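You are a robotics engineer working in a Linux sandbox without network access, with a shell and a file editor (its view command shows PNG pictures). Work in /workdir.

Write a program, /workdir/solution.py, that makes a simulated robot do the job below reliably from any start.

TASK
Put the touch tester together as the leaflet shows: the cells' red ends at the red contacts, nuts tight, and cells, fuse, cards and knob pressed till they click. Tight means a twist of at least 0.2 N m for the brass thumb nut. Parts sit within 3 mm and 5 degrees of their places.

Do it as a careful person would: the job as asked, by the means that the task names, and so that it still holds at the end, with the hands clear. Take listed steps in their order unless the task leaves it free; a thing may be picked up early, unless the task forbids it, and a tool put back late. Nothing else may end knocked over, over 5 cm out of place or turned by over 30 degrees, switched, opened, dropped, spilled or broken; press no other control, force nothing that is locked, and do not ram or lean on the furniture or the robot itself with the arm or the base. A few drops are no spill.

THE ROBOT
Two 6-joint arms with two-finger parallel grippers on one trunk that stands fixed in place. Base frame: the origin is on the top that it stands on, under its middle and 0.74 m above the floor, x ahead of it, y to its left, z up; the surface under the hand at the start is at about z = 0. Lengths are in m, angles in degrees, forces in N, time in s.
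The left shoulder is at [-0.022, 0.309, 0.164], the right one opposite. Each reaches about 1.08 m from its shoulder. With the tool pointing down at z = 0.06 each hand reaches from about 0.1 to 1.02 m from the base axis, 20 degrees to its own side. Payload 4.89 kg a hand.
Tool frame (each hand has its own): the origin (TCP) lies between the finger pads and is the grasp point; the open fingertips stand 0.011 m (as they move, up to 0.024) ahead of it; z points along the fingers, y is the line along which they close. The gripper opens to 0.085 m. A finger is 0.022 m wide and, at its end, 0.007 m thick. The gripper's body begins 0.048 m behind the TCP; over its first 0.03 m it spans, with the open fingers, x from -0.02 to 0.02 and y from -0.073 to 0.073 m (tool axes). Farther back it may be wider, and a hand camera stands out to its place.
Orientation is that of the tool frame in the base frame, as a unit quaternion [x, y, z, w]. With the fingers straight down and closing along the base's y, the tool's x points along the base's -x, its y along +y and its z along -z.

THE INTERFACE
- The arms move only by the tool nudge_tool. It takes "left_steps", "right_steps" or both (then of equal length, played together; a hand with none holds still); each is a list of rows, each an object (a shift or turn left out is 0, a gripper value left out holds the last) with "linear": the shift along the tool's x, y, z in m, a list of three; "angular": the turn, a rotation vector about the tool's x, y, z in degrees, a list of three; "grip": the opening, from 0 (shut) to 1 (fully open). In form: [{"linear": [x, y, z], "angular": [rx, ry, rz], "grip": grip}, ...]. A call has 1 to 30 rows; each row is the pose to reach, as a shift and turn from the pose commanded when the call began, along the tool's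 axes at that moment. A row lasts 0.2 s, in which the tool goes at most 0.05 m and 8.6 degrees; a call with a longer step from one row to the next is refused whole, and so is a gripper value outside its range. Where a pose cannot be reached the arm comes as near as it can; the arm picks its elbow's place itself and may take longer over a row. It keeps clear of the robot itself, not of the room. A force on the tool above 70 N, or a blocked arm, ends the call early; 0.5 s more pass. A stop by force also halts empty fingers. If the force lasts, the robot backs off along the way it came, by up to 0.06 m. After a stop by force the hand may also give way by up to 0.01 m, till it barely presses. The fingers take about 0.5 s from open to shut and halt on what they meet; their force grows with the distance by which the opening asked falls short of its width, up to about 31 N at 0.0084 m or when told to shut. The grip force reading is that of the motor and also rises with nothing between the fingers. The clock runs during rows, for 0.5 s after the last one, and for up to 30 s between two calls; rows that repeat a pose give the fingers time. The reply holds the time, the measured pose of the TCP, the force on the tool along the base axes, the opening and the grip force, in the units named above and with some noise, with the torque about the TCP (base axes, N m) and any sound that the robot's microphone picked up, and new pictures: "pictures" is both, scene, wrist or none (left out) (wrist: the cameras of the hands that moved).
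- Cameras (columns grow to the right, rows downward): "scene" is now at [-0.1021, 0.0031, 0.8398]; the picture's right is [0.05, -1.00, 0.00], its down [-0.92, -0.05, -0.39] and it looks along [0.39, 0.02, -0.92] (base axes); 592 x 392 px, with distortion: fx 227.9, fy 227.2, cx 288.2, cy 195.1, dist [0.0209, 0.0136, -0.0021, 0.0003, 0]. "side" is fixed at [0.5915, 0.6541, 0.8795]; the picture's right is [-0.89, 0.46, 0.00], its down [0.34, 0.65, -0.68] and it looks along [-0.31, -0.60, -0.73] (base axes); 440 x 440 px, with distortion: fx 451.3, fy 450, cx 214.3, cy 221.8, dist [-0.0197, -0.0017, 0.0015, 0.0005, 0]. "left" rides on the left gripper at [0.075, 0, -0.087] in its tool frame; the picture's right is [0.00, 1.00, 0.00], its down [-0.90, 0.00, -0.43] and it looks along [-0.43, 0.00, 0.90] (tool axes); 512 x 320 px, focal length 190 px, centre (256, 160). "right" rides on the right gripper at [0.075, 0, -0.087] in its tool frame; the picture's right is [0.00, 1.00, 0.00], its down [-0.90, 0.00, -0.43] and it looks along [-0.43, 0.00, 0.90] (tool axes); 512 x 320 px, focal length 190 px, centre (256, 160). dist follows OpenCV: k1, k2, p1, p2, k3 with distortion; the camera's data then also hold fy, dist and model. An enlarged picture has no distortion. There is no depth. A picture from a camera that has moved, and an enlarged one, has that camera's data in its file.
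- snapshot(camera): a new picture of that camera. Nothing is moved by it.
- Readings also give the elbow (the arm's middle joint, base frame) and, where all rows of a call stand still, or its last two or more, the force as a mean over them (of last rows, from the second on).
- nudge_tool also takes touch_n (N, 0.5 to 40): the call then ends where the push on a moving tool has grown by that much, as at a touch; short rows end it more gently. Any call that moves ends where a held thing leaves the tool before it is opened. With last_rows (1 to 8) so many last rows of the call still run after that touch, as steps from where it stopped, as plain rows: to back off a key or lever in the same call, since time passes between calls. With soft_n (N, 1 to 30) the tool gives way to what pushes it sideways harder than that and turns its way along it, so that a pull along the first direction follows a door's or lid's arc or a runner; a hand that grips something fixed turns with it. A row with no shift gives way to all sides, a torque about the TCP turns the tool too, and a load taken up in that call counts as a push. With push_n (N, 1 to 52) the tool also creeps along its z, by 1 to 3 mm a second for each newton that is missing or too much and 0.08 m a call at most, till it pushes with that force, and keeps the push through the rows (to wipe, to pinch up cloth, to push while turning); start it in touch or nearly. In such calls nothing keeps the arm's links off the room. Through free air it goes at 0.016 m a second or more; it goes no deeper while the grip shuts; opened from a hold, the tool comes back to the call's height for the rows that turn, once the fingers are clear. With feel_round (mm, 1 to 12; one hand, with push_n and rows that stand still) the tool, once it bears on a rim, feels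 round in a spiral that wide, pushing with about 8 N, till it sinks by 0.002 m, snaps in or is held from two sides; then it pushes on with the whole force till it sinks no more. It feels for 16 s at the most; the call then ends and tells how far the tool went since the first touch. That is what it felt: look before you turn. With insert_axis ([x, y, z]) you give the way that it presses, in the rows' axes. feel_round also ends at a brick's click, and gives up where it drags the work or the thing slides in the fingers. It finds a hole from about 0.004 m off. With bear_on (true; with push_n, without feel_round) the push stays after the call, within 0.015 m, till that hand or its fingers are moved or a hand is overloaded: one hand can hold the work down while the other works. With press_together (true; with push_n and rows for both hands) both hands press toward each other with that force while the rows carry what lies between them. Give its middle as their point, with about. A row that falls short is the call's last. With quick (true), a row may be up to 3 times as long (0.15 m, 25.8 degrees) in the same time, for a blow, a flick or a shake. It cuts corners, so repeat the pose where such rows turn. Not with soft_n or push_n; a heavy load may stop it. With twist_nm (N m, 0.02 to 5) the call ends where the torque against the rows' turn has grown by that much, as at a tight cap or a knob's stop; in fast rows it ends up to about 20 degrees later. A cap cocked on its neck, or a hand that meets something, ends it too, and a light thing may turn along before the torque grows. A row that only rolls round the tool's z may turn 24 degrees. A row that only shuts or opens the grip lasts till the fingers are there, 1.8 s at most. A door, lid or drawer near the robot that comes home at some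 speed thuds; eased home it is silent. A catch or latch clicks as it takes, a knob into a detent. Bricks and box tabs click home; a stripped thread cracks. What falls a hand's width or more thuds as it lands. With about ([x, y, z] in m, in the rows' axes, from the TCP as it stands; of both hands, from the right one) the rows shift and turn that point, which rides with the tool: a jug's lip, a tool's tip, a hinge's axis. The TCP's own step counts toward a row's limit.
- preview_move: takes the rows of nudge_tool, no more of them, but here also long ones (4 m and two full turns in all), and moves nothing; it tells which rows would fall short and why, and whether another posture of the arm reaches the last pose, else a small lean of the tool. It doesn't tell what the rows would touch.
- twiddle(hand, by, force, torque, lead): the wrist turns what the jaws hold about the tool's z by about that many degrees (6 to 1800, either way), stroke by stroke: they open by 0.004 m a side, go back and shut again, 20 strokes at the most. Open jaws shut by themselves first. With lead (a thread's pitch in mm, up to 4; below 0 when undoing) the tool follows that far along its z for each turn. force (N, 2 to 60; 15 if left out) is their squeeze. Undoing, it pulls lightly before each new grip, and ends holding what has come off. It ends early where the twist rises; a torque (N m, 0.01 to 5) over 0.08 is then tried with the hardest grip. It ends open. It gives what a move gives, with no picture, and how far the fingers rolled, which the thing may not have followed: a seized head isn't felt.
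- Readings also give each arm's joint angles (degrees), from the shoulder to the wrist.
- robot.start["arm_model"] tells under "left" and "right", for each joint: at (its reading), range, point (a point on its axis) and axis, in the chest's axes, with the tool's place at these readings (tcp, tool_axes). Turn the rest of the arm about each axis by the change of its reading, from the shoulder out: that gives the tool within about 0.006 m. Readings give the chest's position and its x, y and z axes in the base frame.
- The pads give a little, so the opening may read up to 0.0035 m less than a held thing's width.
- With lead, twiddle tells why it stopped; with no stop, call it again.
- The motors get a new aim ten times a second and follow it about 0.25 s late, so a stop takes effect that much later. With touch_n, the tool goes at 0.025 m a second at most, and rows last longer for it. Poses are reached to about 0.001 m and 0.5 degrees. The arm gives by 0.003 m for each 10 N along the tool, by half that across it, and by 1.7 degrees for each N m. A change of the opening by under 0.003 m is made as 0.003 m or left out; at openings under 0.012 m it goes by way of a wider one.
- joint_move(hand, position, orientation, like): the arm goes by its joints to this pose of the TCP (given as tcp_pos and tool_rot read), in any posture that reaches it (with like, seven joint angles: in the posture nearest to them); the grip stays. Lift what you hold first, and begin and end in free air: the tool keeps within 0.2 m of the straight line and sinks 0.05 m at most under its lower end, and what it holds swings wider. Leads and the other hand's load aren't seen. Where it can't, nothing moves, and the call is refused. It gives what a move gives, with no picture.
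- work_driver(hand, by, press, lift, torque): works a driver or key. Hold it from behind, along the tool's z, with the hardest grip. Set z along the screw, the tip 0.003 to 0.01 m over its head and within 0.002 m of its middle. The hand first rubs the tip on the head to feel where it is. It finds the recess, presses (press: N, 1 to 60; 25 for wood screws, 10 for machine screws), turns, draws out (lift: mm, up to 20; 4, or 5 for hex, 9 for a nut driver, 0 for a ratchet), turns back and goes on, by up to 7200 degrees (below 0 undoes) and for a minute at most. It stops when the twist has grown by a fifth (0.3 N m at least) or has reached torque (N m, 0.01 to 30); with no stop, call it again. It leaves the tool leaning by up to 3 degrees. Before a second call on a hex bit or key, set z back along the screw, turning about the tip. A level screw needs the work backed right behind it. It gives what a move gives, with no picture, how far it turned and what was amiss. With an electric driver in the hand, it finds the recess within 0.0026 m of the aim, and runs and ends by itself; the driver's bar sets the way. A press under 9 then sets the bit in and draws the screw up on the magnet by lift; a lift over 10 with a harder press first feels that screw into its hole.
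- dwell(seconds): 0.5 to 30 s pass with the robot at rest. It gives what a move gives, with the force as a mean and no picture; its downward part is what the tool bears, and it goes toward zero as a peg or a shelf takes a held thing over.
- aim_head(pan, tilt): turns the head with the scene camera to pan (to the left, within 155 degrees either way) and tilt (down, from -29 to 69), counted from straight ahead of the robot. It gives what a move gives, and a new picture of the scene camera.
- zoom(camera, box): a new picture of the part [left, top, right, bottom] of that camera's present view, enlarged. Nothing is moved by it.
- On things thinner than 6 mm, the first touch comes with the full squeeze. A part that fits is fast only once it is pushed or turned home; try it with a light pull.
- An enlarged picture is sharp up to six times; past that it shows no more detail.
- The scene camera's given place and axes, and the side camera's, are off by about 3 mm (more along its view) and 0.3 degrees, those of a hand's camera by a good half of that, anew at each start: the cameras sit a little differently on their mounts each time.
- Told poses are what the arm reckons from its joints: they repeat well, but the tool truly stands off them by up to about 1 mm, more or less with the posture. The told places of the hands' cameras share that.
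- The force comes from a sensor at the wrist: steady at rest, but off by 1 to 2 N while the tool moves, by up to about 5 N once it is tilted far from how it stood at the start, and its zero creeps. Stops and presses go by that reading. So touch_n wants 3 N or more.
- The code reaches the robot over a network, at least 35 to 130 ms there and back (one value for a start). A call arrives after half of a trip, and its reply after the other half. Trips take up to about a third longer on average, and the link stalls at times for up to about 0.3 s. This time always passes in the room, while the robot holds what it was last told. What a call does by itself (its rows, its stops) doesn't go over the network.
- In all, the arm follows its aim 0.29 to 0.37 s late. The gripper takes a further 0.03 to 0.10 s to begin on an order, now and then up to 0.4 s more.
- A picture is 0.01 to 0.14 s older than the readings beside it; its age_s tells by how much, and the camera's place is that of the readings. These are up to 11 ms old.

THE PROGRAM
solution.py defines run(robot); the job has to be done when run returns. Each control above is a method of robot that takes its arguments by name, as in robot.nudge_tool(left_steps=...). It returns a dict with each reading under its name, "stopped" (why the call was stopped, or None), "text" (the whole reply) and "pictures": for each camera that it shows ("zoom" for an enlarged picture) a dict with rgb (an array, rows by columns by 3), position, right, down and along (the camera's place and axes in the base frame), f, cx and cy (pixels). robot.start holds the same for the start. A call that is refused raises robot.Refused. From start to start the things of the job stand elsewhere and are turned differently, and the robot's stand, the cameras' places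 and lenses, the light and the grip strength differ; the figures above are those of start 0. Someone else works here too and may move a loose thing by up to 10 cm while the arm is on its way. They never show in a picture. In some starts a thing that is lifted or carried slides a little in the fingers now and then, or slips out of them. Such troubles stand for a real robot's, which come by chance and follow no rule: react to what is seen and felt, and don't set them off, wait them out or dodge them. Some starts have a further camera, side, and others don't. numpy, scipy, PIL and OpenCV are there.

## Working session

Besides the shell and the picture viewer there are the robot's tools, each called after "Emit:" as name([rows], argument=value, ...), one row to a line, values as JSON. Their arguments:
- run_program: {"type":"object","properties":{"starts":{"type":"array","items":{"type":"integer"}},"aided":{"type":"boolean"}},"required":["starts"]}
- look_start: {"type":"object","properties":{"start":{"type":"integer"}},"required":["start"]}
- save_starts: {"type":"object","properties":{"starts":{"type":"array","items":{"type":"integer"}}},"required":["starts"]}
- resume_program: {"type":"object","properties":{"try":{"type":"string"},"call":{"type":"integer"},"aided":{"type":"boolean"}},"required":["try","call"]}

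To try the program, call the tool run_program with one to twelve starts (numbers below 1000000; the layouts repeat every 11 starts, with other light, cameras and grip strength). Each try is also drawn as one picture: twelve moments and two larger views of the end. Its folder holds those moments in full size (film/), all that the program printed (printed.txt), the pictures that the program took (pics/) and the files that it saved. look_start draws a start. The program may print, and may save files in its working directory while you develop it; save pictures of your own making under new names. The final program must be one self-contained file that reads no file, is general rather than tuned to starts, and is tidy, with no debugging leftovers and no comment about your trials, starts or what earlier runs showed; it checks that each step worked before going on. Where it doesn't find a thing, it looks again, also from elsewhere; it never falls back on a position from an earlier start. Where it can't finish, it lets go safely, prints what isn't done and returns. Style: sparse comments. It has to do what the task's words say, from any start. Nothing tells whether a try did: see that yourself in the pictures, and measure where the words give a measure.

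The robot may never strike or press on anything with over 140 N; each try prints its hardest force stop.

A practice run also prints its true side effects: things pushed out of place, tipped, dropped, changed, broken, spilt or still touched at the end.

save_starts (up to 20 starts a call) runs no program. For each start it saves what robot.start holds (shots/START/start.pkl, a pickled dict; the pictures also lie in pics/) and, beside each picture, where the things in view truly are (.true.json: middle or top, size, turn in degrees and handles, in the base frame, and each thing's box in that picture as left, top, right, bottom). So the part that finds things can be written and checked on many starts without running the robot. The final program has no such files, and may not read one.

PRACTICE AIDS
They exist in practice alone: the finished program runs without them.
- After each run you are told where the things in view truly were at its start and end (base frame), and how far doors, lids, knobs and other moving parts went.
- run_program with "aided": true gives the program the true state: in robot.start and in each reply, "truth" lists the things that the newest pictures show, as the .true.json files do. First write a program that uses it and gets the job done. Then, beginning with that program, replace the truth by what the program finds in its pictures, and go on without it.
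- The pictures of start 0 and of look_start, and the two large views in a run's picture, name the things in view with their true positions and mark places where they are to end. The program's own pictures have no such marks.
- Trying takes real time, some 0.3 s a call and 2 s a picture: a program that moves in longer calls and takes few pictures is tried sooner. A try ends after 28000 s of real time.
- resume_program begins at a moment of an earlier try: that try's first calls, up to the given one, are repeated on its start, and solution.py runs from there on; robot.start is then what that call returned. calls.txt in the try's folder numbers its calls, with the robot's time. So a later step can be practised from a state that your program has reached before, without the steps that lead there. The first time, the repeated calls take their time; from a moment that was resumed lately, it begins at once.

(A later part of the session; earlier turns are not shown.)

```bash
cd /workdir && cat src/b_parts.py src/b_partskinds.py
```

```text
# ---------------------------------------------------------------- the parts (millimetres)

STUDS = ((-88, -20), (88, -20))
SLOTS = (-50, -22, 6, 34)
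SHAFT = (60, 30)
CELL_BAYS = ((-52, -52), (52, -52))
BOARD_SEAT = at(0, 30, 16)
COVER_SEAT = at(0, 0, 36)
DECK = 39.0


def wedge(profile, span):
    """A prism along y from an outline in x and z."""
    return np.array([(x, y, z) for x, z in profile for y in span], float)


def funnel(x, y, half, slot, mouth, z0, z1, z2):
    """A socket: four walls round a slot with a chamfered mouth."""
    walls = []
    for k in (-1, 1):
        for axis in (0, 1):
            outline = [(slot[axis], z0), (half[axis], z0), (half[axis], z2), (mouth[axis], z2), (slot[axis], z1)]
            span = mouth[1] if axis == 0 else half[0]
            wall = wedge(outline, (-span, span)) * (k, 1, 1)
            walls.append(wall[:, [axis, 1 - axis, 2]] + (x, y, 0))
    return walls


def chassis_walls():
    return [box(-105, 105, -90, -87, 0, 36), box(-105, 105, 87, 90, 0, 36),
            box(-105, -102, -90, 90, 0, 36), box(102, 105, -90, 90, 0, 36)]


def studs():
    return [lathe(x, y, [(3.05, 36.3), (3.05, 49.3), (1.85, 51.3)], 16) for x, y in STUDS]


def chassis_shape():
    solids = chassis_walls() + funnel(0, -52, (5, 12), (1.1, 8), (2.25, 9.15), 8, 16.5, 17.9)
    smooth = studs()
    for k in (-1, 1):
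        solids.append(lathe(88 * k, -20, [(4.85, 8), (4.85, 36.3)], 6))
        solids += [lathe(68 * k, y, [(3.95, 8), (3.95, 16)], 6) for y in (12, 48)]
        smooth.append(lathe(68 * k, 48, [(1.2, 16), (1.2, 21), (0.7, 23)], 8))
    for x, y in CELL_BAYS:
        solids.append(box(x - 32.8, x + 32.8, y - 6.8, y + 6.8, 8, 12))
        contact = wedge([(32.8, 8), (36.2, 8), (36.2, 27), (34.5, 27), (32.8, 24)], (-8, 8))
        clip = wedge([(9.5, 8), (12.55, 8), (12.55, 23.75), (10.65, 23.75), (9.5, 22.5)], (20, 30))[:, [1, 0, 2]]
        solids += [contact * (k, 1, 1) + (x, y, 0) for k in (-1, 1)]
        solids += [clip * (k, j, 1) + (x, y, 0) for k in (-1, 1) for j in (-1, 1)]
    return Shape(solids, smooth=smooth, hiding=[box(-105, 105, -90, 90, 0, 8)])


def board_shape():
    solids = [box(-75, 75, -25, 25, 0, 1.7)]
    marks = [ring(68 * k, 18, 2.27, 1.7) for k in (-1, 1)]
    marks += [rect(-58, 50, y - 0.4, y + 0.4, 1.7) for y in (-22.27, -20.54, 20.54, 22.27)]
    for x in SLOTS:
        solids += funnel(x, 0, (4.55, 19.05), (1.1, 15.4), (2.34, 16.55), 1.7, 10.5, 11.7)
    smooth = [rounded(53, 67, -7, 7, 0.7, 13.6, 0.8), lathe(60, 0, [(2.95, 13.6), (2.95, 34.2), (1.9, 35.8)], 16)]
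    return Shape(solids, marks, smooth)


def cover_pieces():
    marks = [ring(x, y, 3.37, 3.1) for x, y in STUDS] + [ring(*SHAFT, 4.5, 3.1), rect(-62, 46, 49.1, 77, 3.1)]
    for x in SLOTS:
        marks += [rect(x - 1.8, x + 1.8, 13.9, 46.1, 3.1), rect(x - 9.2, x + 9.2, 51.9, 74.2, 3.1)]
    handle = [rounded(-31.8, 31.8, -35.8, -24.2, 17, 28, 3)]
    handle += [rounded(x - 4, x + 4, -36, -24, 0, 18, 1.5) for x in (-28, 28)]
    return [box(-105, 105, -90, 90, 0, 3.1)], marks, handle


def cell_piece(start, end):
    return lathe(0, 0, [(9.03, start), (9.03, end)], 32)[:, [2, 0, 1]]


def fuse_blades():
    blade = np.vstack([rect(-t, t, -w, w, z) for t, w, z in ((0.4, 2.8, 7.7), (0.4, 2.8, 1.1), (0.12, 2.35, 0))])
    return [blade + (0, y, 0) for y in (-4.73, 4.73)]


def card_shape(foot):
    return Shape([box(-0.85, 0.85, -15, 15, foot, 26.5)], [rect(-1.82, 1.82, -11, 11, 42.05)], [CARD_HEAD])


FUSE_BODY = rounded(-2.3, 2.3, -9.5, 9.5, 7.65, 19.85, 1)
CARD_HEAD = rounded(-4.05, 4.05, -15, 15, 26, 42, 1.9)
NUT_DISC = lathe(0, 0, [(12.7, 6.5), (12.7, 13.3), (12.2, 14)], 32)
KNOB_BODY = lathe(0, 0, [(10.87, 0), (10.87, 14.5), (9.4, 16)], 32)
CHASSIS = chassis_shape()
BOARD = board_shape()
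COVER = Shape(*cover_pieces())
CELL = Shape([cell_piece(-32.5, 20.9), cell_piece(20.9, 31.7)])
FUSE = Shape(fuse_blades(), smooth=[FUSE_BODY])
CARD = card_shape(0)
NUT = Shape(marks=[ring(0, 0, r, 14.05, 32) for r in (3.4, 12.2)], hiding=[NUT_DISC, lathe(0, 0, [(7, 0), (7, 7)])])
KNOB = Shape(smooth=[KNOB_BODY], marks=[ring(0, 0, 7.2, 16.05, 32)])
LEAFLET = Shape(hiding=[wedge([(-96.5, 0), (96.5, 0), (0, 265)], (-210, 210))[:, [1, 0, 2]]])
LEAFLET_SCREEN = Shape(hiding=[wedge([(-101, 0), (101, 0), (-10, 275), (10, 275)], (-218, 218))[:, [1, 0, 2]]])
CARTONS = Shape(hiding=[box(-6, 400, -1000, 1000, 0, 110)])


# ---------------------------------------------------------------- the gripper

def tip(width):
    """How far the fingertips stand ahead of the TCP at an opening, in millimetres."""
    return math.sqrt(57.4 ** 2 - (width / 2 - 5.5) ** 2) - 32.7


def finger_shape(width):
    outline = [(11, 37.4), (11, 4.5), (9.68, 1.32), (6.5, 0)]
    pieces = [[(k * x, y, -z) for k in (-1, 1) for y in span for x, z in outline] for span in ((0, 1.56), (1.56, 6.6))]
    pieces.append([(x, y, -z) for x in (-7, 7) for y, z in ((6.6, 6.4), (11.55, 6.4), (13.55, 11.4), (13.55, 30), (6.6, 30))])
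    return Shape([(np.array(p) + (0, width / 2, tip(width))) * (1, k, 1) for p in pieces for k in (-1, 1)])


def gripper_shape(width):
    y, z = width / 2, tip(width)
    pieces = [box(-11, 11, y - 0.3, y + 6.8, z - 38, z), box(-7.5, 7.5, y, y + 14, z - 38, z - 6),
              np.vstack([box(-20, 20, y - 1, y + 16, z - 50, z - 35), box(-20, 20, 3, 24, -70, -60)]),
              np.vstack([box(-14, 14, y + 8, y + 33, z - 52, z - 35), box(-14, 14, 45, 73, -78, -55)])]
    return Shape(hiding=[p * (1, k, 1) for p in pieces for k in (-1, 1)] + [box(-38, 38, -42, 42, -140, -62)])


def gripper_balls(width):
    """Spheres (centres in the tool frame, radii) that stand for the hand; the first 14 are the fingers' ends."""
    y, z = width / 2, tip(width)
    pads = [(x, y + 3.3, z - 3.5, 3.6) for x in (-8, 0, 8)] + [(x, y + 3.3, z - 14, 3.6) for x in (-7.5, 7.5)]
    links = [(0, y + 7.5, z - 13, 7), (0, y + 7.5, z - 26, 8), (7, y + 8, z - 45, 13), (-7, y + 8, z - 45, 13),
             (0, y + 22, z - 47, 14), (0, (y + 80) / 2, (z - 107) / 2, 15), (0, 57, -62, 17)]
    balls = [(a, k * b, c, r) for group in (pads, links) for a, b, c, r in group for k in (-1, 1)]
    balls += [(0, 0, -68, 24), (0, 0, -95, 42), (0, 0, -130, 42), (80, 0, -98, 27), (55, 0, -125, 20)]
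    balls = np.array(balls) * MM
    return balls[:, :3], balls[:, 3]


# ---------------------------------------------------------------- how the parts look

GREY, MAT, RED, ORANGE, YELLOW, GREEN, BLUE, PURPLE, WHITE = (1 << k for k in range(9))
ANY = 511
CARD_COLOURS = {"red": RED, "blue": BLUE, "yellow": YELLOW, "white": WHITE}


def grid(xs, ys, zs):
    return np.array(list(itertools.product(xs, ys, zs)), float)


class Kind:
    """A part's shape and looks. `patches` are (colours, possible middles, least and greatest area) of what gives it
    away, `probes` are (colours, points) that must show so, and `rests` are the ways it can lie. `core` is a piece
    of one colour, and `standing` what shows of it when it stands in a slot."""

    def __init__(self, name, shape, patches, probes, rests=(np.eye(4),), yaws=range(0, 360, 10), lifts=(0, 7, 14),
                 slack=(15, 15, 8, 8, 8, 15), tries=1, core=None, standing=None):
        self.name, self.shape, self.rests, self.yaws, self.slack, self.tries = name, shape, rests, yaws, slack, tries
        self.patches = [(colours, np.array(middles) * MM, area) for colours, middles, area in patches]
        self.lifts = np.array(lifts) * MM
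        self.core = core and (core[0], Shape(smooth=[core[1]]))
        self.standing = standing or shape
        self.probes = np.vstack([points for _, points in probes]) * MM
        self.colours = np.concatenate([[colours] * len(points) for colours, points in probes])
        self.weights = np.concatenate([[1 / len(probes) / len(points)] * len(points) for _, points in probes])
        self.reach = np.linalg.norm(shape.points - shape.middle, axis=1).max()
        corners = shape.points[ConvexHull(shape.points).vertices]
        self.hull = np.unique(corners[np.argmax(corners @ grid(*[(-1, 0.01, 1)] * 3).T, axis=0)], axis=0)


def outline(x, y, z):
    sides = np.linspace(-0.85, 0.85, 5)
    return np.vstack([grid(sides * x, (-y, y), [z]), grid((-x, x), sides * y, [z])])


def leaning(height, half, degrees):
    return [at(z=height + half * abs(math.sin(math.radians(a))), R=rot(EY * a)) for a in degrees]


SIDEWAYS, EDGEWAYS, HEADLONG = rot(EY * 90), rot(EX * 90), rot(EX * 180)
KINDS = {kind.name: kind for kind in [
    Kind("cover", COVER, [(RED, [(SLOTS[0], 63, 3)], (150, 900)), (BLUE, [(SLOTS[1], 63, 3)], (150, 900))],
         [(colour, grid((x - 5, x + 5), (57, 69), [3])) for x, colour in zip(SLOTS, CARD_COLOURS.values())]
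         + [(WHITE, outline(99, 84, 3)), (ANY - WHITE, outline(111, 96, 3))],
         yaws=range(0, 360, 4), lifts=(0, 18, 36), slack=(15, 15, 8, 4, 4, 15)),
    Kind("chassis", CHASSIS, [(RED, [(34.5 + x, y, 23) for x, y in CELL_BAYS], (18, 900))],
         [(RED, grid([34.5 + x for x, _ in CELL_BAYS], (-56, -48), [25])), (ANY - MAT, outline(99, 84, 30)),
          (ANY - MAT, outline(99, 84, 2)), (MAT, outline(122, 107, 20))],
         yaws=range(0, 360, 4), lifts=[0], slack=(15, 15, 1, 0.2, 0.2, 15), tries=2),
    Kind("board", BOARD, [(BLUE, [(60, 0, 9)], (70, 700))],
         [(BLUE, grid((55, 65), (-5, 5), [9])), (GREEN, grid((-70, -64), (-10, 0, 10), [1.7])),
          (GREEN | YELLOW, grid((-60, -36, -8, 20, 48, 70), (-20, 20), [1.7])), (GREY, grid(SLOTS, (-12, 0, 12), [9]))],
         leaning(0, 75, (0, -8, 8)), range(0, 360, 4)),
    *[Kind(name + " card", CARD, [(colour, [(0, 0, 35), (0, 0, 41)], (90, 1100))],
           [(colour, grid((-2.9, 2.9), (-13, -6, 6, 13), (39, 41))), (colour, grid([0], (-12, 0, 12), (29, 35))),
            (ANY - colour, grid([0], (-24, 24), [38]))],
           [at(z=5), at(z=4.05, R=SIDEWAYS), at(z=42, R=HEADLONG), at(z=15, R=EDGEWAYS)], tries=2,
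           core=(colour, CARD_HEAD), standing=card_shape(14))
      for name, colour in CARD_COLOURS.items()],
    Kind("cell", CELL, [(PURPLE, [(-6, 0, 0)], (350, 1700))],
         [(PURPLE, grid((-28, -15, 0, 15), (-4, 4), (-4, 4))), (RED, grid([26], (-4, 4), (-4, 4)))],
         leaning(9, 32, (0, -10, 10)), core=(PURPLE | RED, cell_piece(-32.5, 31.7))),
    Kind("nut", NUT, [(YELLOW, [(0, 0, 13)], (250, 1100))],
         [(YELLOW, ring(0, 0, 9, 14, 8)), (ANY - YELLOW, ring(0, 0, 21, 8, 8))], yaws=[0],
         slack=(15, 15, 6, 5, 5, 0), core=(YELLOW, lathe(0, 0, [(12.5, 13), (12.5, 14)]))),
    Kind("knob", KNOB, [(WHITE, [(0, 0, 16)], (60, 330)), (ANY - MAT, [(0, 0, 8)], (330, 1000))],
         [(WHITE, ring(0, 0, 3.5, 16, 6)), (GREY, ring(0, 0, 9.3, 15, 8)), (GREY, ring(0, 0, 9.3, 14, 8, 22)),
          (MAT, ring(0, 0, 21, 8, 8))], yaws=[0], slack=(15, 15, 6, 5, 5, 0), core=(ANY - MAT, KNOB_BODY)),
    Kind("fuse", FUSE, [(ORANGE, [(0, 0, 13.7)], (45, 420))],
         [(ORANGE, grid([0], (-7.5, -3, 3, 7.5), (10, 17.5))), (GREY | WHITE, grid([0], (-4.7, 4.7), [4])),
          (ANY - ORANGE, grid((-16, 16), (-16, 16), (-2, 30)))],
         [at(z=2.3, R=SIDEWAYS), at(z=19.85, R=HEADLONG), at(z=9.5, R=EDGEWAYS), at(z=10, R=rot(EY * 115)),
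          at(z=0, R=rot(EY * 65))], slack=(15, 15, 8, 15, 15, 15), tries=2, core=(ORANGE, FUSE_BODY))]}
```

```bash
cd /workdir && cat src/c_arms.py
```

```text
# ---------------------------------------------------------------- kinematics and clearance

UPPER, FORE, WRIST, TOOL, OFFSET = 0.425, 0.392, 0.1, 0.242, 0.134
LOWEST = np.array([-165, -90, 12, -60, 22, -168])
HIGHEST = np.array([165, 105, 157.5, 265, 158, 168])
CAMERA = at(75, 0, -87.8, np.array([[0, -0.9027, -0.4303], [1, 0, 0], [0, -0.4303, 0.9027]]))
STAND = np.array([[0, 0, 0, 0, 0, 0.06, 0.048], [0.035, 0, 0.095, -0.08, 0, 0.095, 0.028],
                  [0, 0, 0.1, -0.15, 0, 0.8, 0.022]])


def ball_gaps(centres, radii, capsules):
    """Least gap between spheres (n, k, 3) and capsules (n or 1, m, 7), for each n."""
    a, run = capsules[:, None, :, :3], capsules[:, None, :, 3:6] - capsules[:, None, :, :3]
    to = centres[:, :, None] - a
    t = np.clip((to * run).sum(-1) / np.maximum((run * run).sum(-1), 1e-9), 0, 1)
    return (np.linalg.norm(to - t[..., None] * run, axis=-1) - radii[:, None] - capsules[:, None, :, 6]).min((1, 2))


class Chain:
    """One arm with its elbow up; the left one is the mirror image of the right."""

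    def __init__(self, base):
        self.flip = np.array([1.0, -np.sign(base[1]), 1.0])
        self.base = np.asarray(base, float)

    def links(self, q):
        """Capsules (n, 8, 7) from the foot to the flange, and tool poses (n, 4, 4)."""
        pan, lift, elbow, wrist, bend, roll = np.radians(np.atleast_2d(q)).T[:, :, None]
        out = np.cos(pan) * EX + np.sin(pan) * EY
        side = np.cos(pan) * EY - np.sin(pan) * EX

        def along(a):
            return np.cos(a) * EZ + np.sin(a) * out

        hub = self.base * self.flip + 0 * out
        shoulder = hub + 0.138 * side
        joint = shoulder + UPPER * along(lift)
        first = joint - 0.131 * side + FORE * along(lift + elbow)
        second = first + 0.127 * side
        reach = along(lift + elbow - wrist + np.pi / 2)
        third = second + WRIST * reach
        z = np.cos(bend) * side + np.sin(bend) * along(lift + elbow - wrist + np.pi)
        x = -np.cos(roll) * reach - np.sin(roll) * np.cross(z, reach)
        T = np.tile(np.eye(4), (len(z), 1, 1))
        T[:, :3, :3] = np.stack([x, np.cross(z, x), z], -1) * self.flip[:, None] * self.flip
        T[:, :3, 3] = (third + TOOL * z) * self.flip
        bones = [(hub - 0.164 * EZ, hub - 0.13 * EZ, 0.075), (hub - 0.1 * EZ, hub + 0.02 * EZ, 0.06),
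                 (shoulder - 0.1 * side, shoulder + 0.02 * side, 0.06), (shoulder, joint, 0.052),
                 (joint - 0.13 * side, joint + 0.01 * side, 0.057), (joint - 0.131 * side, first, 0.04),
                 (first - 0.02 * side, second, 0.042), (second - 0.01 * reach, third + 0.01 * reach, 0.042),
                 (third - 0.02 * z, third + 0.09 * z, 0.042)]
        capsules = [np.column_stack([a * self.flip, b * self.flip, np.full(len(z), r)]) for a, b, r in bones]
        return np.stack(capsules, 1), T

    def solve(self, poses):
        """Joint angles (n, 6) for tool poses; NaN where there are none within the limits."""
        poses = np.asarray(poses).reshape(-1, 4, 4)
        x, z = poses[:, :3, 0] * self.flip, poses[:, :3, 2] * self.flip
        centre = (poses[:, :3, 3] - self.base) * self.flip - TOOL * z
        with np.errstate(invalid="ignore", divide="ignore"):
            pan = np.arctan2(centre[:, 1], centre[:, 0]) - np.arcsin(OFFSET / np.hypot(centre[:, 0], centre[:, 1]))
            out = np.cos(pan)[:, None] * EX + np.sin(pan)[:, None] * EY
            bend = np.arccos(np.clip((z * np.cross(EZ, out)).sum(1), -1, 1))
            pitch = np.arctan2((z * out).sum(1), z[:, 2]) - np.pi / 2
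            reach = np.cos(pitch)[:, None] * EZ + np.sin(pitch)[:, None] * out
            rest = centre - WRIST * reach
            u, v = (rest * out).sum(1), rest[:, 2]
            elbow = np.arccos((u * u + v * v - UPPER ** 2 - FORE ** 2) / (2 * UPPER * FORE))
            lift = np.arctan2(u, v) - np.arctan2(FORE * np.sin(elbow), UPPER + FORE * np.cos(elbow))
            roll = np.arctan2((x * np.cross(reach, z)).sum(1), -(x * reach).sum(1))
            q = np.degrees(np.column_stack([pan, lift, elbow, lift + elbow - pitch + np.pi / 2, bend, roll]))
            q[:, 3] = (q[:, 3] + 76) % 360 - 76
        return q


def within_limits(q, extra=0.0):
    return np.all((q >= LOWEST - extra) & (q <= HIGHEST + extra), axis=-1)


def arm_balls(capsules):
    """Spheres along the links beyond the shoulder."""
    counts = {3: 5, 4: 3, 5: 7, 6: 3, 7: 3, 8: 3}
    spots = [(k, t) for k, n in counts.items() for t in np.linspace(0, 1, n)]
    index, t = np.array([k for k, _ in spots]), np.array([t for _, t in spots])[None, :, None]
    return capsules[:, index, :3] * (1 - t) + capsules[:, index, 3:6] * t, capsules[0, index, 6]


def between(A, B, count):
    """Poses on the straight way from A to B, both included."""
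    t = np.linspace(0, 1, count + 1)[:, None]
    poses = np.tile(np.eye(4), (count + 1, 1, 1))
    poses[:, :3, 3] = A[:3, 3] + (B[:3, 3] - A[:3, 3]) * t
    poses[:, :3, :3] = A[:3, :3] @ Rotation.from_rotvec(rotvec(A[:3, :3].T @ B[:3, :3]) * t, degrees=True).as_matrix()
    return poses


def straight(A, B, step=0.01, turn=3.0):
    distance, degrees = gap(A, B)
    return between(A, B, max(1, math.ceil(max(distance / step, degrees / turn))))


def paced(poses, step, turn):
    """Thins out a dense path into rows."""
    rows, last = [], poses[0]
    for here, ahead in zip(poses[1:], poses[2:]):
        distance, degrees = gap(last, ahead)
        if distance > step or degrees > turn:
            rows.append(here)
            last = here
    return rows + [poses[-1]]


class Setback(Exception):
    """A move or a look did not work out; the step may be tried again."""


class Arm:
    """One arm with its gripper and camera."""

    def __init__(self, robot, name, room):
        self.robot, self.name, self.room = robot, name, room
        start = robot.start
        self.chain = Chain(np.add(start["arm_model"][name]["point"][0], start["chest position"]))
        self.other = None
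        self.load = self.grasp = None
        self.mat = None
        self.sounds = ""
        self.correction = np.eye(4)
        self.note(start)
        self.aim = self.T.copy()
        self.home = pose(np.array([0.4, -0.52, 0.35]) * self.chain.flip, DOWN)
        self.at_home = self.body(self.chain.solve(self.home), 85)
        self.mount = inv(self.T) @ View(start["pictures"][name]).told

    def note(self, reply):
        name = self.name
        self.T = pose(reply[name + "_tcp_pos"], Rotation.from_quat(reply[name + "_tool_rot"]).as_matrix())
        self.width = reply[name + "_gripper_width"] / MM
        self.force = np.array(reply.get(name + "_mean force", reply[name + "_ft_force"]))

    def call(self, tool, **arguments):
        reply = getattr(self.robot, tool)(**arguments)
        for arm in (self, self.other):
            arm.note(reply)
        self.sounds += " ".join(line for line in reply["text"].split("\n") if line.startswith("heard"))
        return reply

    def rows(self, poses, width=None):
        grip = {} if width is None else {"grip": float(np.clip(width / 85.0, 0, 1))}
        rows, last = [], np.zeros(3)
        for step in (inv(self.aim) @ T for T in poses):
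            turn = rotvec(step[:3, :3])
            last = min(turn, turn - 360 * unit(turn + 1e-12), key=lambda v: np.linalg.norm(v - last))
            rows.append(dict(linear=step[:3, 3].tolist(), angular=last.tolist(), **grip))
        return rows

    def play(self, poses, width=None, **options):
        """Runs through the poses; returns why it stopped early, if it did."""
        for k in range(0, len(poses), 30):
            part = poses[k:k + 30]
            reply = self.call("nudge_tool", **{self.name + "_steps": self.rows(part, width)}, **options)
            self.aim = part[-1].copy()
            distance, degrees = gap(self.aim, self.T)
            if reply["stopped"] or options.get("push_n") or distance > 0.015 or degrees > 3:
                self.aim = self.T.copy() if degrees > 1.5 else pose(self.T[:3, 3], self.aim[:3, :3])
                return reply["stopped"] or "fell short"
        return None

    def line(self, goal, step=0.02, hold=0, **options):
        return self.play(list(straight(self.aim, goal, step, 6.0)[1:]) + [goal] * hold, **options)

    def fingers(self, width):
        self.play([self.aim] * 4, width)

    def pause(self, seconds=0.5):
        self.call("dwell", seconds=seconds)

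    def settle(self, goal, point=(0, 0, 0), tolerance=0.3 * MM, tries=5):
        """Brings a point of the tool frame to where it is at `goal`, as nearly as the joints allow."""
        self.line(goal, 0.01, hold=1)
        for k in range(tries):
            miss = apply(goal, point) - apply(self.T, point)
            twist = rotvec(goal[:3, :3] @ self.T[:3, :3].T)
            if math.hypot(*miss[:2]) < tolerance and abs(miss[2]) < 2 * tolerance and np.abs(twist).max() < 0.55:
                break
            gain = 1.0 if np.linalg.norm(miss) > 1.2 * MM or np.abs(twist).max() > 0.8 else 0.6
            turn = rot(twist * gain * (np.abs(twist) > (0.5, 0.5, 0.15)))
            pivot = apply(self.aim, point)
            aim = pose(pivot + turn @ (self.aim[:3, 3] - pivot) + gain * miss, turn @ self.aim[:3, :3])
            self.play([shifted(aim, EZ * 2.5 * MM), aim, aim])
        bias = self.aim @ inv(goal)
        self.aim = goal.copy()
        return bias

    # ---- clearance and routes

    def balls(self, poses, width, load=None):
        centres, radii = gripper_balls(width)
        if load is not None:
            thing, held = load
            centres = np.vstack([centres, apply(held, thing.kind.hull)])
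            radii = np.concatenate([radii, np.zeros(len(thing.kind.hull))])
        return np.einsum("nij,kj->nki", poses[:, :3, :3], centres) + poses[:, None, :3, 3], radii

    def body(self, q=None, width=None):
        """Capsules that stand for the whole arm."""
        capsules, T = self.chain.links(self.chain.solve(self.T) if q is None else q)
        centres, radii = self.balls(T, width or self.width, self.load)
        return np.vstack([capsules[0], np.column_stack([centres[0], centres[0], radii])])

    def own_gaps(self, q, width, load=None, partner=None, meeting=False):
        """Gaps to the robot's own body, beyond what its controller insists on."""
        capsules, T = self.chain.links(q)
        hand, limb = self.balls(T, width, load), arm_balls(capsules)
        partner = self.other.body() if partner is None else partner
        return np.min([ball_gaps(*hand, capsules[:, :4]) - 0.016, ball_gaps(*hand, STAND[None]) - 0.004,
                       ball_gaps(*hand, capsules[:, 5:6]) - 0.01,
                       ball_gaps(limb[0][:, -6:], limb[1][-6:], capsules[:, :4]) - 0.02,
                       ball_gaps(*limb, STAND[None]) - 0.012, ball_gaps(*limb, partner[None]) - 0.025,
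                       ball_gaps(*hand, partner[None, :9]) - 0.025,
                       ball_gaps(*hand, partner[None, 9:]) - (-1.0 if meeting else 0.008)], axis=0)

    def room_gaps(self, q, width, load=None, skip=(), pads=True):
        capsules, T = self.chain.links(q)
        hand, limb = self.balls(T, width, load), arm_balls(capsules)
        first = 0 if pads else 14
        centres = np.concatenate([hand[0][:, first:], limb[0][:, 8:]], axis=1)
        radii = np.concatenate([hand[1][first:], limb[1][8:] + 0.008])
        return (self.room.distance(centres.reshape(-1, 3), skip).reshape(len(T), -1) - radii).min(1)

    def free(self, poses, margin=0.012, load=None, width=None):
        """Which tool poses can be held with room to spare."""
        q = self.chain.solve(poses)
        good = within_limits(q)
        width = self.width if width is None else width
        if good.any():
            good[good] = (self.own_gaps(q[good], width, load) > 0) & (self.room_gaps(q[good], width, load) > margin)
        return good

    def ways(self, start, goal):
        """Dense joint paths from one pose to another, the plainest first."""
        def by_line(A, B):
            return self.chain.solve(straight(A, B))

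        def by_joints(A, B):
            a, b = self.chain.solve([A, B])
            span = np.abs(b - a) / (0.9, 0.9, 0.9, 1.5, 1.5, 2.5)
            return np.linspace(a, b, 2 + int(np.nan_to_num(span).max()))

        def outward(T, z):
            away = unit((T[:3, 3] - self.chain.base) * (1, 1, 0))
            near = max(0.0, 0.3 - (T[:3, 3] - self.chain.base) @ away)
            rise = max(0.0, z - T[2, 3])
            return shifted(T, EZ * rise + away * min(near, rise))

        for z in (0.0, 0.12, 0.17, 0.24, 0.34):
            A, B = outward(start, z), outward(goal, z)
            for method in (by_line, by_joints):
                yield np.vstack([by_line(start, A), method(A, B), by_line(B, goal)])
        rolls = self.chain.solve([start, goal])[:, 5]
        chance = np.random.default_rng(0)
        for k in range(120):
            A, B = outward(start, chance.uniform(0, 0.3)), outward(goal, chance.uniform(0, 0.3))
            q = np.nan_to_num(self.chain.solve([A, B])).mean(0) + chance.normal(0, (12, 12, 12, 15, 15, 0))
            q[5] = chance.uniform(rolls.min(), rolls.max())
            via = self.chain.links(np.clip(q, LOWEST, HIGHEST))[1][0]
            yield np.vstack([by_line(start, A), by_joints(A, via), by_joints(via, B), by_line(B, goal)])

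    def route(self, goal):
        for q in self.ways(self.aim, goal):
            if not within_limits(q, 1.5).all() or np.abs(np.diff(q, axis=0)).max() > 12:
                continue
            T = self.chain.links(q)[1]
            from_ends = [np.linalg.norm(T[:, :3, 3] - T[k, :3, 3], axis=1) for k in (0, -1)]

            def ample(gaps, margin):
                wanted = [np.minimum(margin, gaps[k] - 1.5 * MM + 0.1 * d) for k, d in zip((0, -1), from_ends)]
                return np.all(gaps >= np.minimum(*wanted))

            centres, radii = self.balls(T, self.width, self.load)
            abroad = np.min([np.linalg.norm(T[:, :2, 3] - T[k, :2, 3], axis=1) for k in (0, -1)], axis=0) > 0.05
            if np.all((centres[abroad, :, 2] - radii) > 0.07) and ample(self.room_gaps(q, self.width, self.load), 0.018) and \
                    ample(self.own_gaps(q, self.width, self.load), 0.003):
                T[0], T[-1] = self.aim, goal
                yield T

    def allowed(self, path, further=()):
        """Asks the controller whether it can follow a path and then go on through some poses."""
        scale = 1.0
        while len(rows := paced(path, 0.05 * scale, 12 * scale) + list(further)) > 30:
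            scale *= 1.3
        try:
            return "every row is in reach" in self.robot.preview_move(**{self.name + "_steps": self.rows(rows)})["text"]
        except self.robot.Refused:
            return False

    def go(self, goal, further=()):
        """Travels through free air; returns False, without moving, if there is no way."""
        for path in itertools.islice(self.route(goal), 2):
            if self.allowed(path, further):
                rows = paced(path, 0.03 if self.load else 0.045, 8.0)
                stopped = self.play(rows + [goal])
                if stopped:
                    raise Setback(f"the {self.name} arm was stopped on its way: {stopped}")
                self.trim()
                return True
        return False

    def trim(self):
        """Keeps the tracked aim from drifting away from the readings."""
        distance, degrees = gap(self.aim, self.T)
        if distance > 1.5 * MM or degrees > 0.9:
            goal, self.aim = self.aim, self.T.copy()
            self.line(goal, hold=1)

    # ---- camera

    def picture(self, *boxes):
        """An enlarged picture of one part of the camera's view, or of four that make up the whole."""
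        shots = [self.robot.zoom(camera=self.name, box=[float(b) for b in box])["pictures"]["zoom"] for box in boxes]
        tiles = [np.asarray(shot["rgb"]) for shot in shots]
        rgb = np.vstack([np.hstack(tiles[:2]), np.hstack(tiles[2:])]) if len(tiles) == 4 else tiles[0]
        view = View({**shots[0], "rgb": rgb}, self.correction)
        view.tool = view.told @ inv(self.mount)
        view.screens = [(gripper_shape(self.width), view.tool), *self.room.backdrop()]
        view.bars = np.vstack([STAND, self.body()[:7], self.other.body()[:9]])
        if self.mat is not None:
            paint(view, self.mat)
        return view

    def overview(self):
        return self.picture(*[(x, y, x + 256, y + 160) for y in (0, 160) for x in (0, 256)])

    def look(self, points, spare=1.3, most=6.0):
        """An enlarged picture of the part of the view that holds the points."""
        local = apply(inv(self.T @ self.mount @ self.correction), np.atleast_2d(points))
        pixels = np.clip(local[:, :2] / np.maximum(local[:, 2:], 0.01) * 190.4 + (256, 160), 0, (512, 320))
        low, high = pixels.min(0), pixels.max(0)
        share = ((high - low) / (512, 320)).max() * spare
        if share > 0.75:
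            return self.overview()
        half = np.array([256, 160]) * max(share, 1 / most)
        middle = np.clip((low + high) / 2, half, (512, 320) - half)
        return self.picture([*(middle - half), *(middle + half)])

    def viewpoints(self, point, distance, taken=(), near=None):
        """Tool poses with a clear sight of a point, apart from the eyes `taken`; the handiest first."""
        away = heading(point - self.chain.base)
        leans = [(0, 0), (15, 0), (30, 0), (45, 0), (25, 50), (25, -50), (20, 180)]
        poses, costs = [], []
        for (lean, swing), yaw, side in itertools.product(leans, range(0, 360, 30), (-0.3, 0, 0.3)):
            R = frame(rot(EZ * (away + swing)) @ rot(EY * lean) @ -EZ, rot(EZ * yaw) @ EX)
            poses.append(pose(point - R @ (CAMERA[:3, 3] + distance * unit((-0.27, side, 1))), R))
            costs.append(lean + (0 if taken or side else 10))
        poses = np.array(poses)
        eyes = (poses @ CAMERA)[:, :3, 3]
        q = self.chain.solve(poses)
        travel = np.abs(q - self.chain.solve(self.T if near is None else near)) @ (0.3, 0.2, 0.2, 0.2, 0.2, 0.15)
        costs = costs + travel + [2 * max(0.0, angle(eye - point, EZ) - 25) for eye in eyes]
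        good = self.free(poses, 0.02) & [all(angle(eye - point, old - point) > 28 for old in taken) for eye in eyes]
        for k in np.argsort(np.where(good, costs, 1e9))[:good.sum()]:
            bars = np.vstack([STAND, self.chain.links(q[k])[0][0, :6], self.other.body()])
            above = point + np.linspace(0.06, distance, 8)[:, None] * unit(eyes[k] - point)
            if sight_gaps(eyes[k], point[None], bars)[0] > 0.012 and self.room.distance(above).min() > 0.008:
                yield poses[k]

    def calibrate(self):
        """Finds how the camera really sits on its mount, from the look of the fingers."""
        sights = []
        for width in (85, 50, 14):
            self.fingers(width)
            self.pause()
            for side in ((-1, 1) if width > 20 else (0,)):
                spot = np.array([4, side * (self.width / 2 + 3), tip(self.width) - 14]) * MM
                view = self.look(apply(self.T, spot), most=3.6)
                view.screens = []
                sights.append((view, finger_shape(self.width), inv(self.T) @ view.told))
        self.mount = blend([mount for _, _, mount in sights])
        for view, _, _ in sights:
            view.T = self.mount
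        shapes = [shape for _, shape, _ in sights]
        views, T, score = [view for view, _, _ in sights], np.eye(4), 0.0
        for step, width in ((2.2, 12), (0.7, 5)):
            offsets = np.array([p for p in grid(*[(0, -step, step)] * 3) if not (p[0] and p[1])]) * (1, 1, 2) * MM
            fits = [fit(views, shapes, shifted(T, self.mount[:3, :3] @ offset), (4, 4, 4, 0.2, 0.2, 0.2), width)
                    for offset in offsets]
            T, score = max(fits + [(T, score)], key=lambda f: f[1])
        self.correction = inv(self.mount) @ inv(T) @ self.mount
        return score
```

```bash
cd /workdir && cat src/d_sight.py src/e_job.py
```

```text
# ---------------------------------------------------------------- finding things by colour

HUES = {MAT: (172, 202, 0.17, 0.43), RED: (335, 371, 0.4, 1.1), ORANGE: (11, 35, 0.4, 1.1), YELLOW: (35, 68, 0.33, 1.1),
        GREEN: (95, 160, 0.27, 1.1), BLUE: (210, 245, 0.46, 1.1), PURPLE: (250, 305, 0.3, 1.1)}
MAT_RGB = np.array([75.0, 101.0, 105.0])


def mat_colour(views):
    """How a camera shows the mat, which sets its white balance."""
    pixels = np.vstack([view.rgb[::4, ::4].reshape(-1, 3) for view in views]).astype(np.float32)
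    h, s, v = cv2.cvtColor(pixels[None], cv2.COLOR_RGB2HSV)[0].T
    teal = (h > 150) & (h < 210) & (s > 0.14) & (s < 0.45) & (v > 0.6 * np.median(v))
    return np.median(pixels[teal], axis=0) if teal.sum() > 500 else MAT_RGB


def paint(view, mat):
    """Sorts the pixels into colour classes."""
    rgb = cv2.GaussianBlur((view.rgb * MAT_RGB / mat).astype(np.float32), (0, 0), 0.8)
    h, s, v = cv2.split(cv2.cvtColor(rgb, cv2.COLOR_RGB2HSV))
    labels = np.full(h.shape, GREY, np.uint16)
    for colour, (h0, h1, s0, s1) in HUES.items():
        labels[((h - h0) % 360 < h1 - h0) & (s > s0) & (s < s1) & (v > 26)] = colour
    share = (labels == MAT).astype(np.float32)
    lit, cover = (cv2.GaussianBlur(cv2.resize(a, (64, 40), interpolation=cv2.INTER_AREA), (0, 0), 4)
                  for a in (share * v, share))
    light = cv2.resize((lit + 0.002 * MAT_RGB[2]) / (cover + 0.002), tuple(view.size))
    labels[(s < 0.17) & (v > 1.13 * light)] = WHITE
    view.labels = labels
    blank(view)


def blank(view):
    """Takes the pixels that show the robot or a screen out of the colour classes."""
    pixels = np.stack(np.meshgrid(np.arange(4, view.size[0], 8), np.arange(4, view.size[1], 8)), -1)
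    hidden = view.blocked(view.on_level(pixels.reshape(-1, 2), 0.01)).reshape(pixels.shape[:2])
    view.labels[cv2.resize(hidden.astype(np.uint8), tuple(view.size), interpolation=cv2.INTER_NEAREST) > 0] = 0


def labels_at(view, points):
    pixels = view.project(points)
    x, y = np.moveaxis(np.clip(pixels, 0, view.size - 1).astype(int), -1, 0)
    return view.labels[y, x] * view.inside(pixels)


def steepness(view, point):
    return max(0.0, unit(view.eye - point)[2])


def agreement(views, kind, poses):
    """How well the colours in the pictures agree with a kind of thing at each of the poses."""
    points = np.einsum("nij,kj->nki", poses[:, :3, :3], kind.probes) + poses[:, None, :3, 3]
    hits, seen = np.full(points.shape[:2], 0.01), np.full(points.shape[:2], 0.025)
    for view in views:
        labels, weight = labels_at(view, points), steepness(view, points.mean((0, 1))) ** 4
        hits += weight * (labels & kind.colours > 0)
        seen += weight * (labels > 0)
    return (hits / seen) @ kind.weights


def shows(views, kind, T):
    return all(agreement([view], kind, T[None])[0] > 0.5 for view in views)


def at_rest(kind, T):
    """Takes out of a pose the turns that a round thing does not show, and the noise if it lies flat on the mat."""
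    middle, R = apply(T, kind.shape.middle), T[:3, :3]
    if kind.name == "cell":
        side = unit(np.cross(EZ, R[:, 0]))
        R = np.column_stack([R[:, 0], side, np.cross(R[:, 0], side)])
    k = np.argmax(np.abs(R[2]))
    level = rot(np.degrees(np.cross(R[:, k] * np.sign(R[2, k]), EZ))) @ R
    height = -((kind.shape.points - kind.shape.middle) @ level[2]).min()
    on_mat = abs(middle[2] - height) < 2.2 * MM
    if math.acos(min(1, abs(R[2, k]))) < (0.2 if kind.name in ("nut", "knob") else on_mat * 1.8 * MM / kind.reach):
        R, middle[2] = level, height if on_mat else middle[2]
    return pose(middle - R @ kind.shape.middle, R)


def facing(views, point, reach, most=6):
    """The pictures that show the surroundings of a point best."""
    spots = point + np.vstack([ring(0, 0, r * reach, 0, 6) for r in (0.1, 0.5, 0.9)])
    worth = [np.mean(labels_at(view, spots) > 0) * steepness(view, point) ** 3 for view in views]
    return [views[k] for k in np.argsort(worth)[::-1][:most] if worth[k] > 0.12 * max(worth) > 0]


def sites(views, kind, known):
    """Places where one of the kind's telling patches shows that is not part of a known thing,
    each with its sights: (eye, ray, possible middles)."""
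    found = []
    for view, (colours, middles, area) in itertools.product(views, kind.patches):
        _, patch, stats, centres = cv2.connectedComponentsWithStats((view.labels & colours > 0).astype(np.uint8))
        for thing in known:
            own = thing.kind.colours
            pixels = view.project(apply(thing.T, thing.kind.probes[(own & colours > 0) & (own & (own - 1) == 0)]))
            x, y = pixels[view.inside(pixels, 1)].astype(int).T
            stats[patch[y, x], 4] = 0
        stats, pixels = stats[1:], centres[1:] + 0.5
        points = view.on_level(pixels, apply(kind.rests[0], middles[0])[2])
        areas = stats[:, 4] * ((points - view.eye) @ view.T[:3, 2] / view.f / MM) ** 2
        whole = view.inside(stats[:, :2], 1) & view.inside(stats[:, :2] + stats[:, 2:4], 1)
        for k in np.flatnonzero((areas > area[0]) & (areas < area[1]) & (stats[:, 4] > 5)):
            worth = steepness(view, points[k]) - 0.3 * (not whole[k])
            found.append((worth, points[k], (view.eye, view.rays(pixels[k]), middles)))
    groups = []
    for worth, point, sight in sorted(found, key=lambda f: -f[0]):
        group = next((g for p, g in groups if np.linalg.norm(p - point) < 0.014), None)
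        if group is not None:
            group.append(sight)
        elif worth > 0.35:
            groups.append((point, [sight]))
    return groups


def guesses(kind, rest, sights):
    """Poses, for one way of lying, that put a telling patch where it is seen."""
    turned = np.array([flat((0, 0, 0), yaw) @ rest for yaw in kind.yaws])
    poses = []
    for eye, ray, middles in sights:
        for middle, lift in itertools.product(middles, kind.lifts):
            point = eye + ray * (apply(rest, middle)[2] + lift - eye[2]) / ray[2]
            poses.append(turned.copy())
            poses[-1][:, :3, 3] = point - turned[:, :3, :3] @ middle
    return np.concatenate(poses)


def jiggle(views, kind, T, spread):
    """Tries small shifts and turns for a better agreement of colours."""
    chance = np.random.default_rng(0)
    middle = apply(T, kind.shape.middle)
    for scale in (1.0, 0.5):
        steps = chance.normal(0, scale * spread, (120, 3)) * (1, 1, 1 / max(kind.reach, 0.02))
        steps[0] = 0
        poses = np.array([flat(middle + (x, y, 0), math.degrees(a)) @ shifted(T, -middle) for x, y, a in steps])
        marks = agreement(views, kind, poses)
        best = poses[marks >= marks.max() - 0.012]
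        T = blend(best) if gap(best[0], best[-1])[1] < 15 else best[0]
    return T


def silhouette(view, colours):
    """The picture reduced to its filled patches of some colours."""
    patches = cv2.findContours((view.labels & colours > 0).astype(np.uint8), cv2.RETR_EXTERNAL, cv2.CHAIN_APPROX_NONE)[0]
    filled = cv2.drawContours(np.zeros(view.rgb.shape, np.uint8), patches, -1, (5, 5, 5), -1)
    plain = copy.copy(view)
    plain.tone = cv2.GaussianBlur(filled.astype(np.float32), (0, 0), 1.0)
    return plain


def refine(views, kind, T, slack, doubt, axes=None, shape=None):
    """Fits a pose that may be off by `doubt`, both directly and by way of the thing's silhouette."""
    if not views:
        return T, 0.0
    pixel = np.mean([np.linalg.norm(view.eye - apply(T, kind.shape.middle)) / view.f for view in views])
    shape = shape or (kind.standing if T[2, 2] > 0.9 else kind.shape)
    fits = [fit(views, shape, T, slack, np.clip(doubt / pixel, 2.5, 10), axes)]
    if kind.core:
        colours, core = kind.core
        rough = fit([silhouette(view, colours) for view in views], core, T, slack, max(2 * doubt / pixel, 3), axes)[0]
        fits.append(fit(views, shape, rough, slack, np.clip(0.6 * MM / pixel, 2, 5), axes))
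    return max(fits, key=lambda f: f[1])


def locate(views, kind, known, allowed, count=3):
    """Sightings (mark, pose) of a kind of thing at places that `allowed` accepts, the best first."""
    options = []
    for point, sights in sites(views, kind, known):
        shown = facing(views, point, 1.5 * kind.reach, 4) if allowed(point) else []
        best = []
        for rest in kind.rests if shown else ():
            poses = guesses(kind, rest, sights[:2])
            marks = agreement(shown, kind, poses)
            for _ in range(kind.tries):
                k = np.argmax(marks)
                best.append((marks[k], poses[k]))
                marks[np.einsum("nij,ij->n", poses[:, :3, :3], poses[k, :3, :3]) > 2.6] = 0
        if best and max(mark for mark, _ in best) > 0.55:
            options.append((max(mark for mark, _ in best), best, shown))
    sightings = []
    for top, best, shown in sorted(options, key=lambda o: -o[0])[:count]:
        fits = []
        for _, T in sorted((b for b in best if b[0] > top - 0.2), key=lambda b: -b[0]):
            T = jiggle(shown, kind, T, 1.0 * MM + 0.03 * kind.reach)
            near = facing(shown, apply(T, kind.shape.middle), kind.reach, 3)
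            T, score = refine(near, kind, T, kind.slack, 1.5 * MM + 0.02 * kind.reach)
            fits.append((score * agreement(shown, kind, T[None])[0] ** 2, T))
        sightings.append(max(fits, key=lambda f: f[0]))
    distinct = []
    for mark, T in sorted(sightings, key=lambda s: -s[0]):
        middle = apply(T, kind.shape.middle)
        if all(np.linalg.norm(middle - apply(U, kind.shape.middle)) > 0.014 for _, U in distinct):
            distinct.append((mark, T))
    return distinct


# ---------------------------------------------------------------- the room

class Thing:
    def __init__(self, kind, T):
        self.kind, self.T, self.views, self.seat = kind, T, [], None

    def bounds(self, spare):
        return self.middle + np.vstack([np.eye(3), -np.eye(3)]) * (0.75 * self.kind.reach + spare)

    @property
    def middle(self):
        return apply(self.T, self.kind.shape.middle)

    def distance(self, points):
        gaps = np.linalg.norm(points - self.middle, axis=1) - self.kind.reach
        near = gaps < 0.08
        if near.any():
            gaps[near] = np.maximum(gaps[near], self.kind.shape.distance(apply(inv(self.T), points[near])))
        return gaps


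class Room:
    """The bench as far as it is known: walls, cartons, leaflet, parts, and the low rests that are not mat."""
    CELL, CORNER, COUNT = 0.003, np.array([-0.15, -0.9]), (300, 600)
    RESTS, TABLE = "rests", "table"

    def __init__(self):
        self.things = []
        self.wall, self.cartons, self.leaflet = -0.69, 0.47, None
        self.mat, self.covered = np.zeros((2, *self.COUNT), bool)
        self.bare = np.zeros(self.COUNT, np.float32)
        self.spots = np.pad(np.stack(np.indices(self.COUNT), -1) * self.CELL + self.CORNER, ((0, 0), (0, 0), (0, 1)))

    def read(self, chart, points):
        cells = np.rint((np.asarray(points)[..., :2] - self.CORNER) / self.CELL).astype(int)
        return chart[tuple(np.moveaxis(np.clip(cells, 0, np.array(self.COUNT) - 1), -1, 0))]

    def distance(self, points, skip=()):
        x, y, z = points.T
        gaps = [y - self.wall, self.cartons + 0.2 - x, np.maximum(self.cartons - 0.008 - x, z - 0.108)]
        if self.TABLE not in skip:
            gaps.append(z)
        if self.leaflet is None:
            gaps.append(np.maximum(0.38 - x, z - 0.27))
        else:
            gaps.append(LEAFLET.distance(apply(inv(self.leaflet), points)) - 0.002)
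        if self.RESTS not in skip:
            gaps.append(self.from_rests(points))
        low, high = points.min(0) - 0.05, points.max(0) + 0.05
        near = [t for t in self.things if np.all(np.abs(t.middle - np.clip(t.middle, low, high)) < t.kind.reach)]
        return np.min(gaps + [thing.distance(points) for thing in near if thing not in skip], axis=0)

    def from_rests(self, points):
        return np.maximum(self.read(self.bare, points), points[:, 2] - 0.017)

    def chart(self, views):
        """Notes where the pictures show the mat."""
        for view in views:
            steep = view.eye[2] > 0.5 * np.linalg.norm(self.spots - view.eye, axis=-1)
            seen = np.zeros(self.COUNT, np.uint8)
            seen[steep] = labels_at(view, self.spots[steep]) == MAT
            self.mat |= cv2.morphologyEx(seen, cv2.MORPH_OPEN, np.ones((2, 2))) > 0
        self.bare = self.measure(self.mat | self.covered)

    def under(self, thing):
        corners = (apply(thing.T, thing.kind.shape.points)[:, :2] - self.CORNER) / self.CELL
        under = np.zeros(self.COUNT, np.uint8)
        cv2.fillConvexPoly(under, cv2.convexHull(np.rint(corners[:, ::-1]).astype(np.int32)), 1)
        return cv2.dilate(under, np.ones((5, 5))) > 0

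    def clear(self, thing):
        """What hid the mat under a loose thing was the thing itself, and its rest if it lies high."""
        self.covered |= self.under(thing)
        if apply(thing.T, thing.kind.hull)[:, 2].min() < 2.5 * MM and thing.T[2, 2] > 0.998:
            self.mat |= self.under(thing)
        self.bare = self.measure(self.mat | self.covered)

    def measure(self, free):
        """Signed distances from what is not free, specks aside."""
        solid = cv2.morphologyEx((~free).astype(np.uint8), cv2.MORPH_OPEN, np.ones((5, 5)))
        inside, outside = (cv2.distanceTransform(a, cv2.DIST_L2, 5) for a in (solid, 1 - solid))
        return (outside - inside) * self.CELL

    def vacant(self, thing):
        """A chart of how much room there is to lay a thing down."""
        free = self.mat.copy()
        for other in self.things:
            if other is not thing:
                free &= ~self.under(other)
        return self.measure(free)

    def outline(self):
        """Finds the side wall, the leaflet and the row of cartons from the edges of the mat."""
        xs, ys = self.spots[:, 0, 0], self.spots[0, :, 1]
        share = self.mat[(xs > 0.15) & (xs < 0.45)].mean(0)
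        self.wall = min(-0.69, ys[np.argmax(share > 0.45)] - 0.21)
        along = np.linspace(-200, 200, 11)
        inner = np.vstack([grid(along, (-90, -70, -30), [0]), grid((-204, 204), (-85, -70, -55), [0])]) * MM
        outer = np.vstack([grid(along, [-103], [0]), grid((-217, 217), (-95, -85, -75), [0])]) * MM
        middles = grid(np.arange(0.45, 0.68, 0.005), np.arange(-0.35, 0.35, 0.005), [0])
        best = 0.0
        for yaw in np.arange(-120, -60, 1.5):
            hidden, shown = (self.read(self.mat, middles[:, None] + apply(flat((0, 0, 0), yaw), points)).mean(1)
                             for points in (inner, outer))
            marks = shown * (1 - hidden)
            if marks.max() > max(best, 0.55):
                best, self.leaflet = marks.max(), flat(middles[marks >= marks.max() - 0.01].mean(0), yaw)
        if self.leaflet is not None:
            beside = (np.abs(ys - self.leaflet[1, 3]) > 0.25) & (share > 0.45)
            share = self.mat[:, beside].mean(1)
            self.cartons = xs[np.argmax((xs > 0.44) & (share < 0.72))] - 0.003

    def backdrop(self):
        """Screens for the printed things at the back, whose pictures must not be taken for parts."""
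        if self.leaflet is None:
            return []
        return [(CARTONS, pose(EX * self.cartons)), (LEAFLET_SCREEN, self.leaflet)]

    def open(self, point):
        """Whether a loose part could lie at a point."""
        return point[0] < self.cartons and self.read(self.bare, point) > -0.11


# ---------------------------------------------------------------- keeping track of the parts

NUMBERS = {"cell": 2, "nut": 2}
SURVEY = ((65, 0.37), (28, 0.37), (-12, 0.35), (-52, 0.32))


class Bench:
    """Both arms and what they have seen."""

    def __init__(self, robot):
        self.room = Room()
        self.arms = [Arm(robot, name, self.room) for name in ("left", "right")]
        self.arms[0].other, self.arms[1].other = self.arms[::-1]

    def park(self, arm):
        return gap(arm.aim, arm.home)[0] < 0.01 or arm.go(arm.home)

    def use(self, arm):
        """Gets the other arm out of the way."""
        self.park(arm.other)
        return arm

    def prepare(self):
        for arm in self.arms:
            arm.line(shifted(arm.aim, EZ * max(0.01, 0.36 - arm.aim[2, 3])), 0.04)
        for arm in sorted(self.arms, key=lambda a: abs(a.T[1, 3])):
            self.park(arm)
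        for arm in self.arms:
            arm.calibrate()
            arm.fingers(85)

    def sweep(self, arm, stops, height=0.33):
        """Overviews from stops (bearing, radius) round the arm's foot."""
        views = []
        for bearing, radius in stops:
            out, side = (rot(EZ * (bearing + a)) @ EX * arm.chain.flip for a in (0, 90 if bearing < 0 else -90))
            spot = pose(arm.chain.base * (1, 1, 0) + out * radius + EZ * height, frame(-EZ, side))
            if self.use(arm).free(spot[None], 0.02)[0] and arm.go(spot):
                views.append(arm.overview())
        if arm.mat is None and views:
            arm.mat = mat_colour(views)
            for view in views:
                paint(view, arm.mat)
        return views

    def survey(self):
        left, right = self.arms
        views = self.sweep(left, SURVEY[::-1]) + self.sweep(right, SURVEY[:3])
        self.room.chart(views)
        self.room.outline()
        views += self.sweep(right, SURVEY[3:])
        self.room.chart(views[-1:])
        for view in views:
            view.screens += self.room.backdrop()
            blank(view)
        for kind in KINDS.values():
            for mark, T in locate(views, kind, self.room.things, self.room.open, 4)[:NUMBERS.get(kind.name, 1)]:
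                if mark > 0.15:
                    self.room.things.append(Thing(kind, at_rest(kind, T)))
                    self.room.clear(self.room.things[-1])
        return views

    def inspect(self, thing, arm, near=None):
        """Finds a thing's pose from two close views; False if it is not where it was."""
        kind, views = thing.kind, []
        self.use(arm)
        for _ in range(2):
            taken = [view.eye for view in views]
            for spot in itertools.islice(arm.viewpoints(thing.middle, 0.15 + 0.8 * kind.reach, taken, near), 4):
                if arm.go(spot):
                    views.append(arm.look(thing.bounds(0.014), 1.1))
                    break
        others = [t for t in self.room.things if t is not thing]
        found = locate(views, kind, others, lambda p: np.linalg.norm((p - thing.middle)[:2]) < kind.reach + 0.02, 2)
        if not found or found[0][0] < 0.25 or not shows(views, kind, found[0][1]):
            return False
        thing.T, thing.views = at_rest(kind, found[0][1]), views
        return True
```

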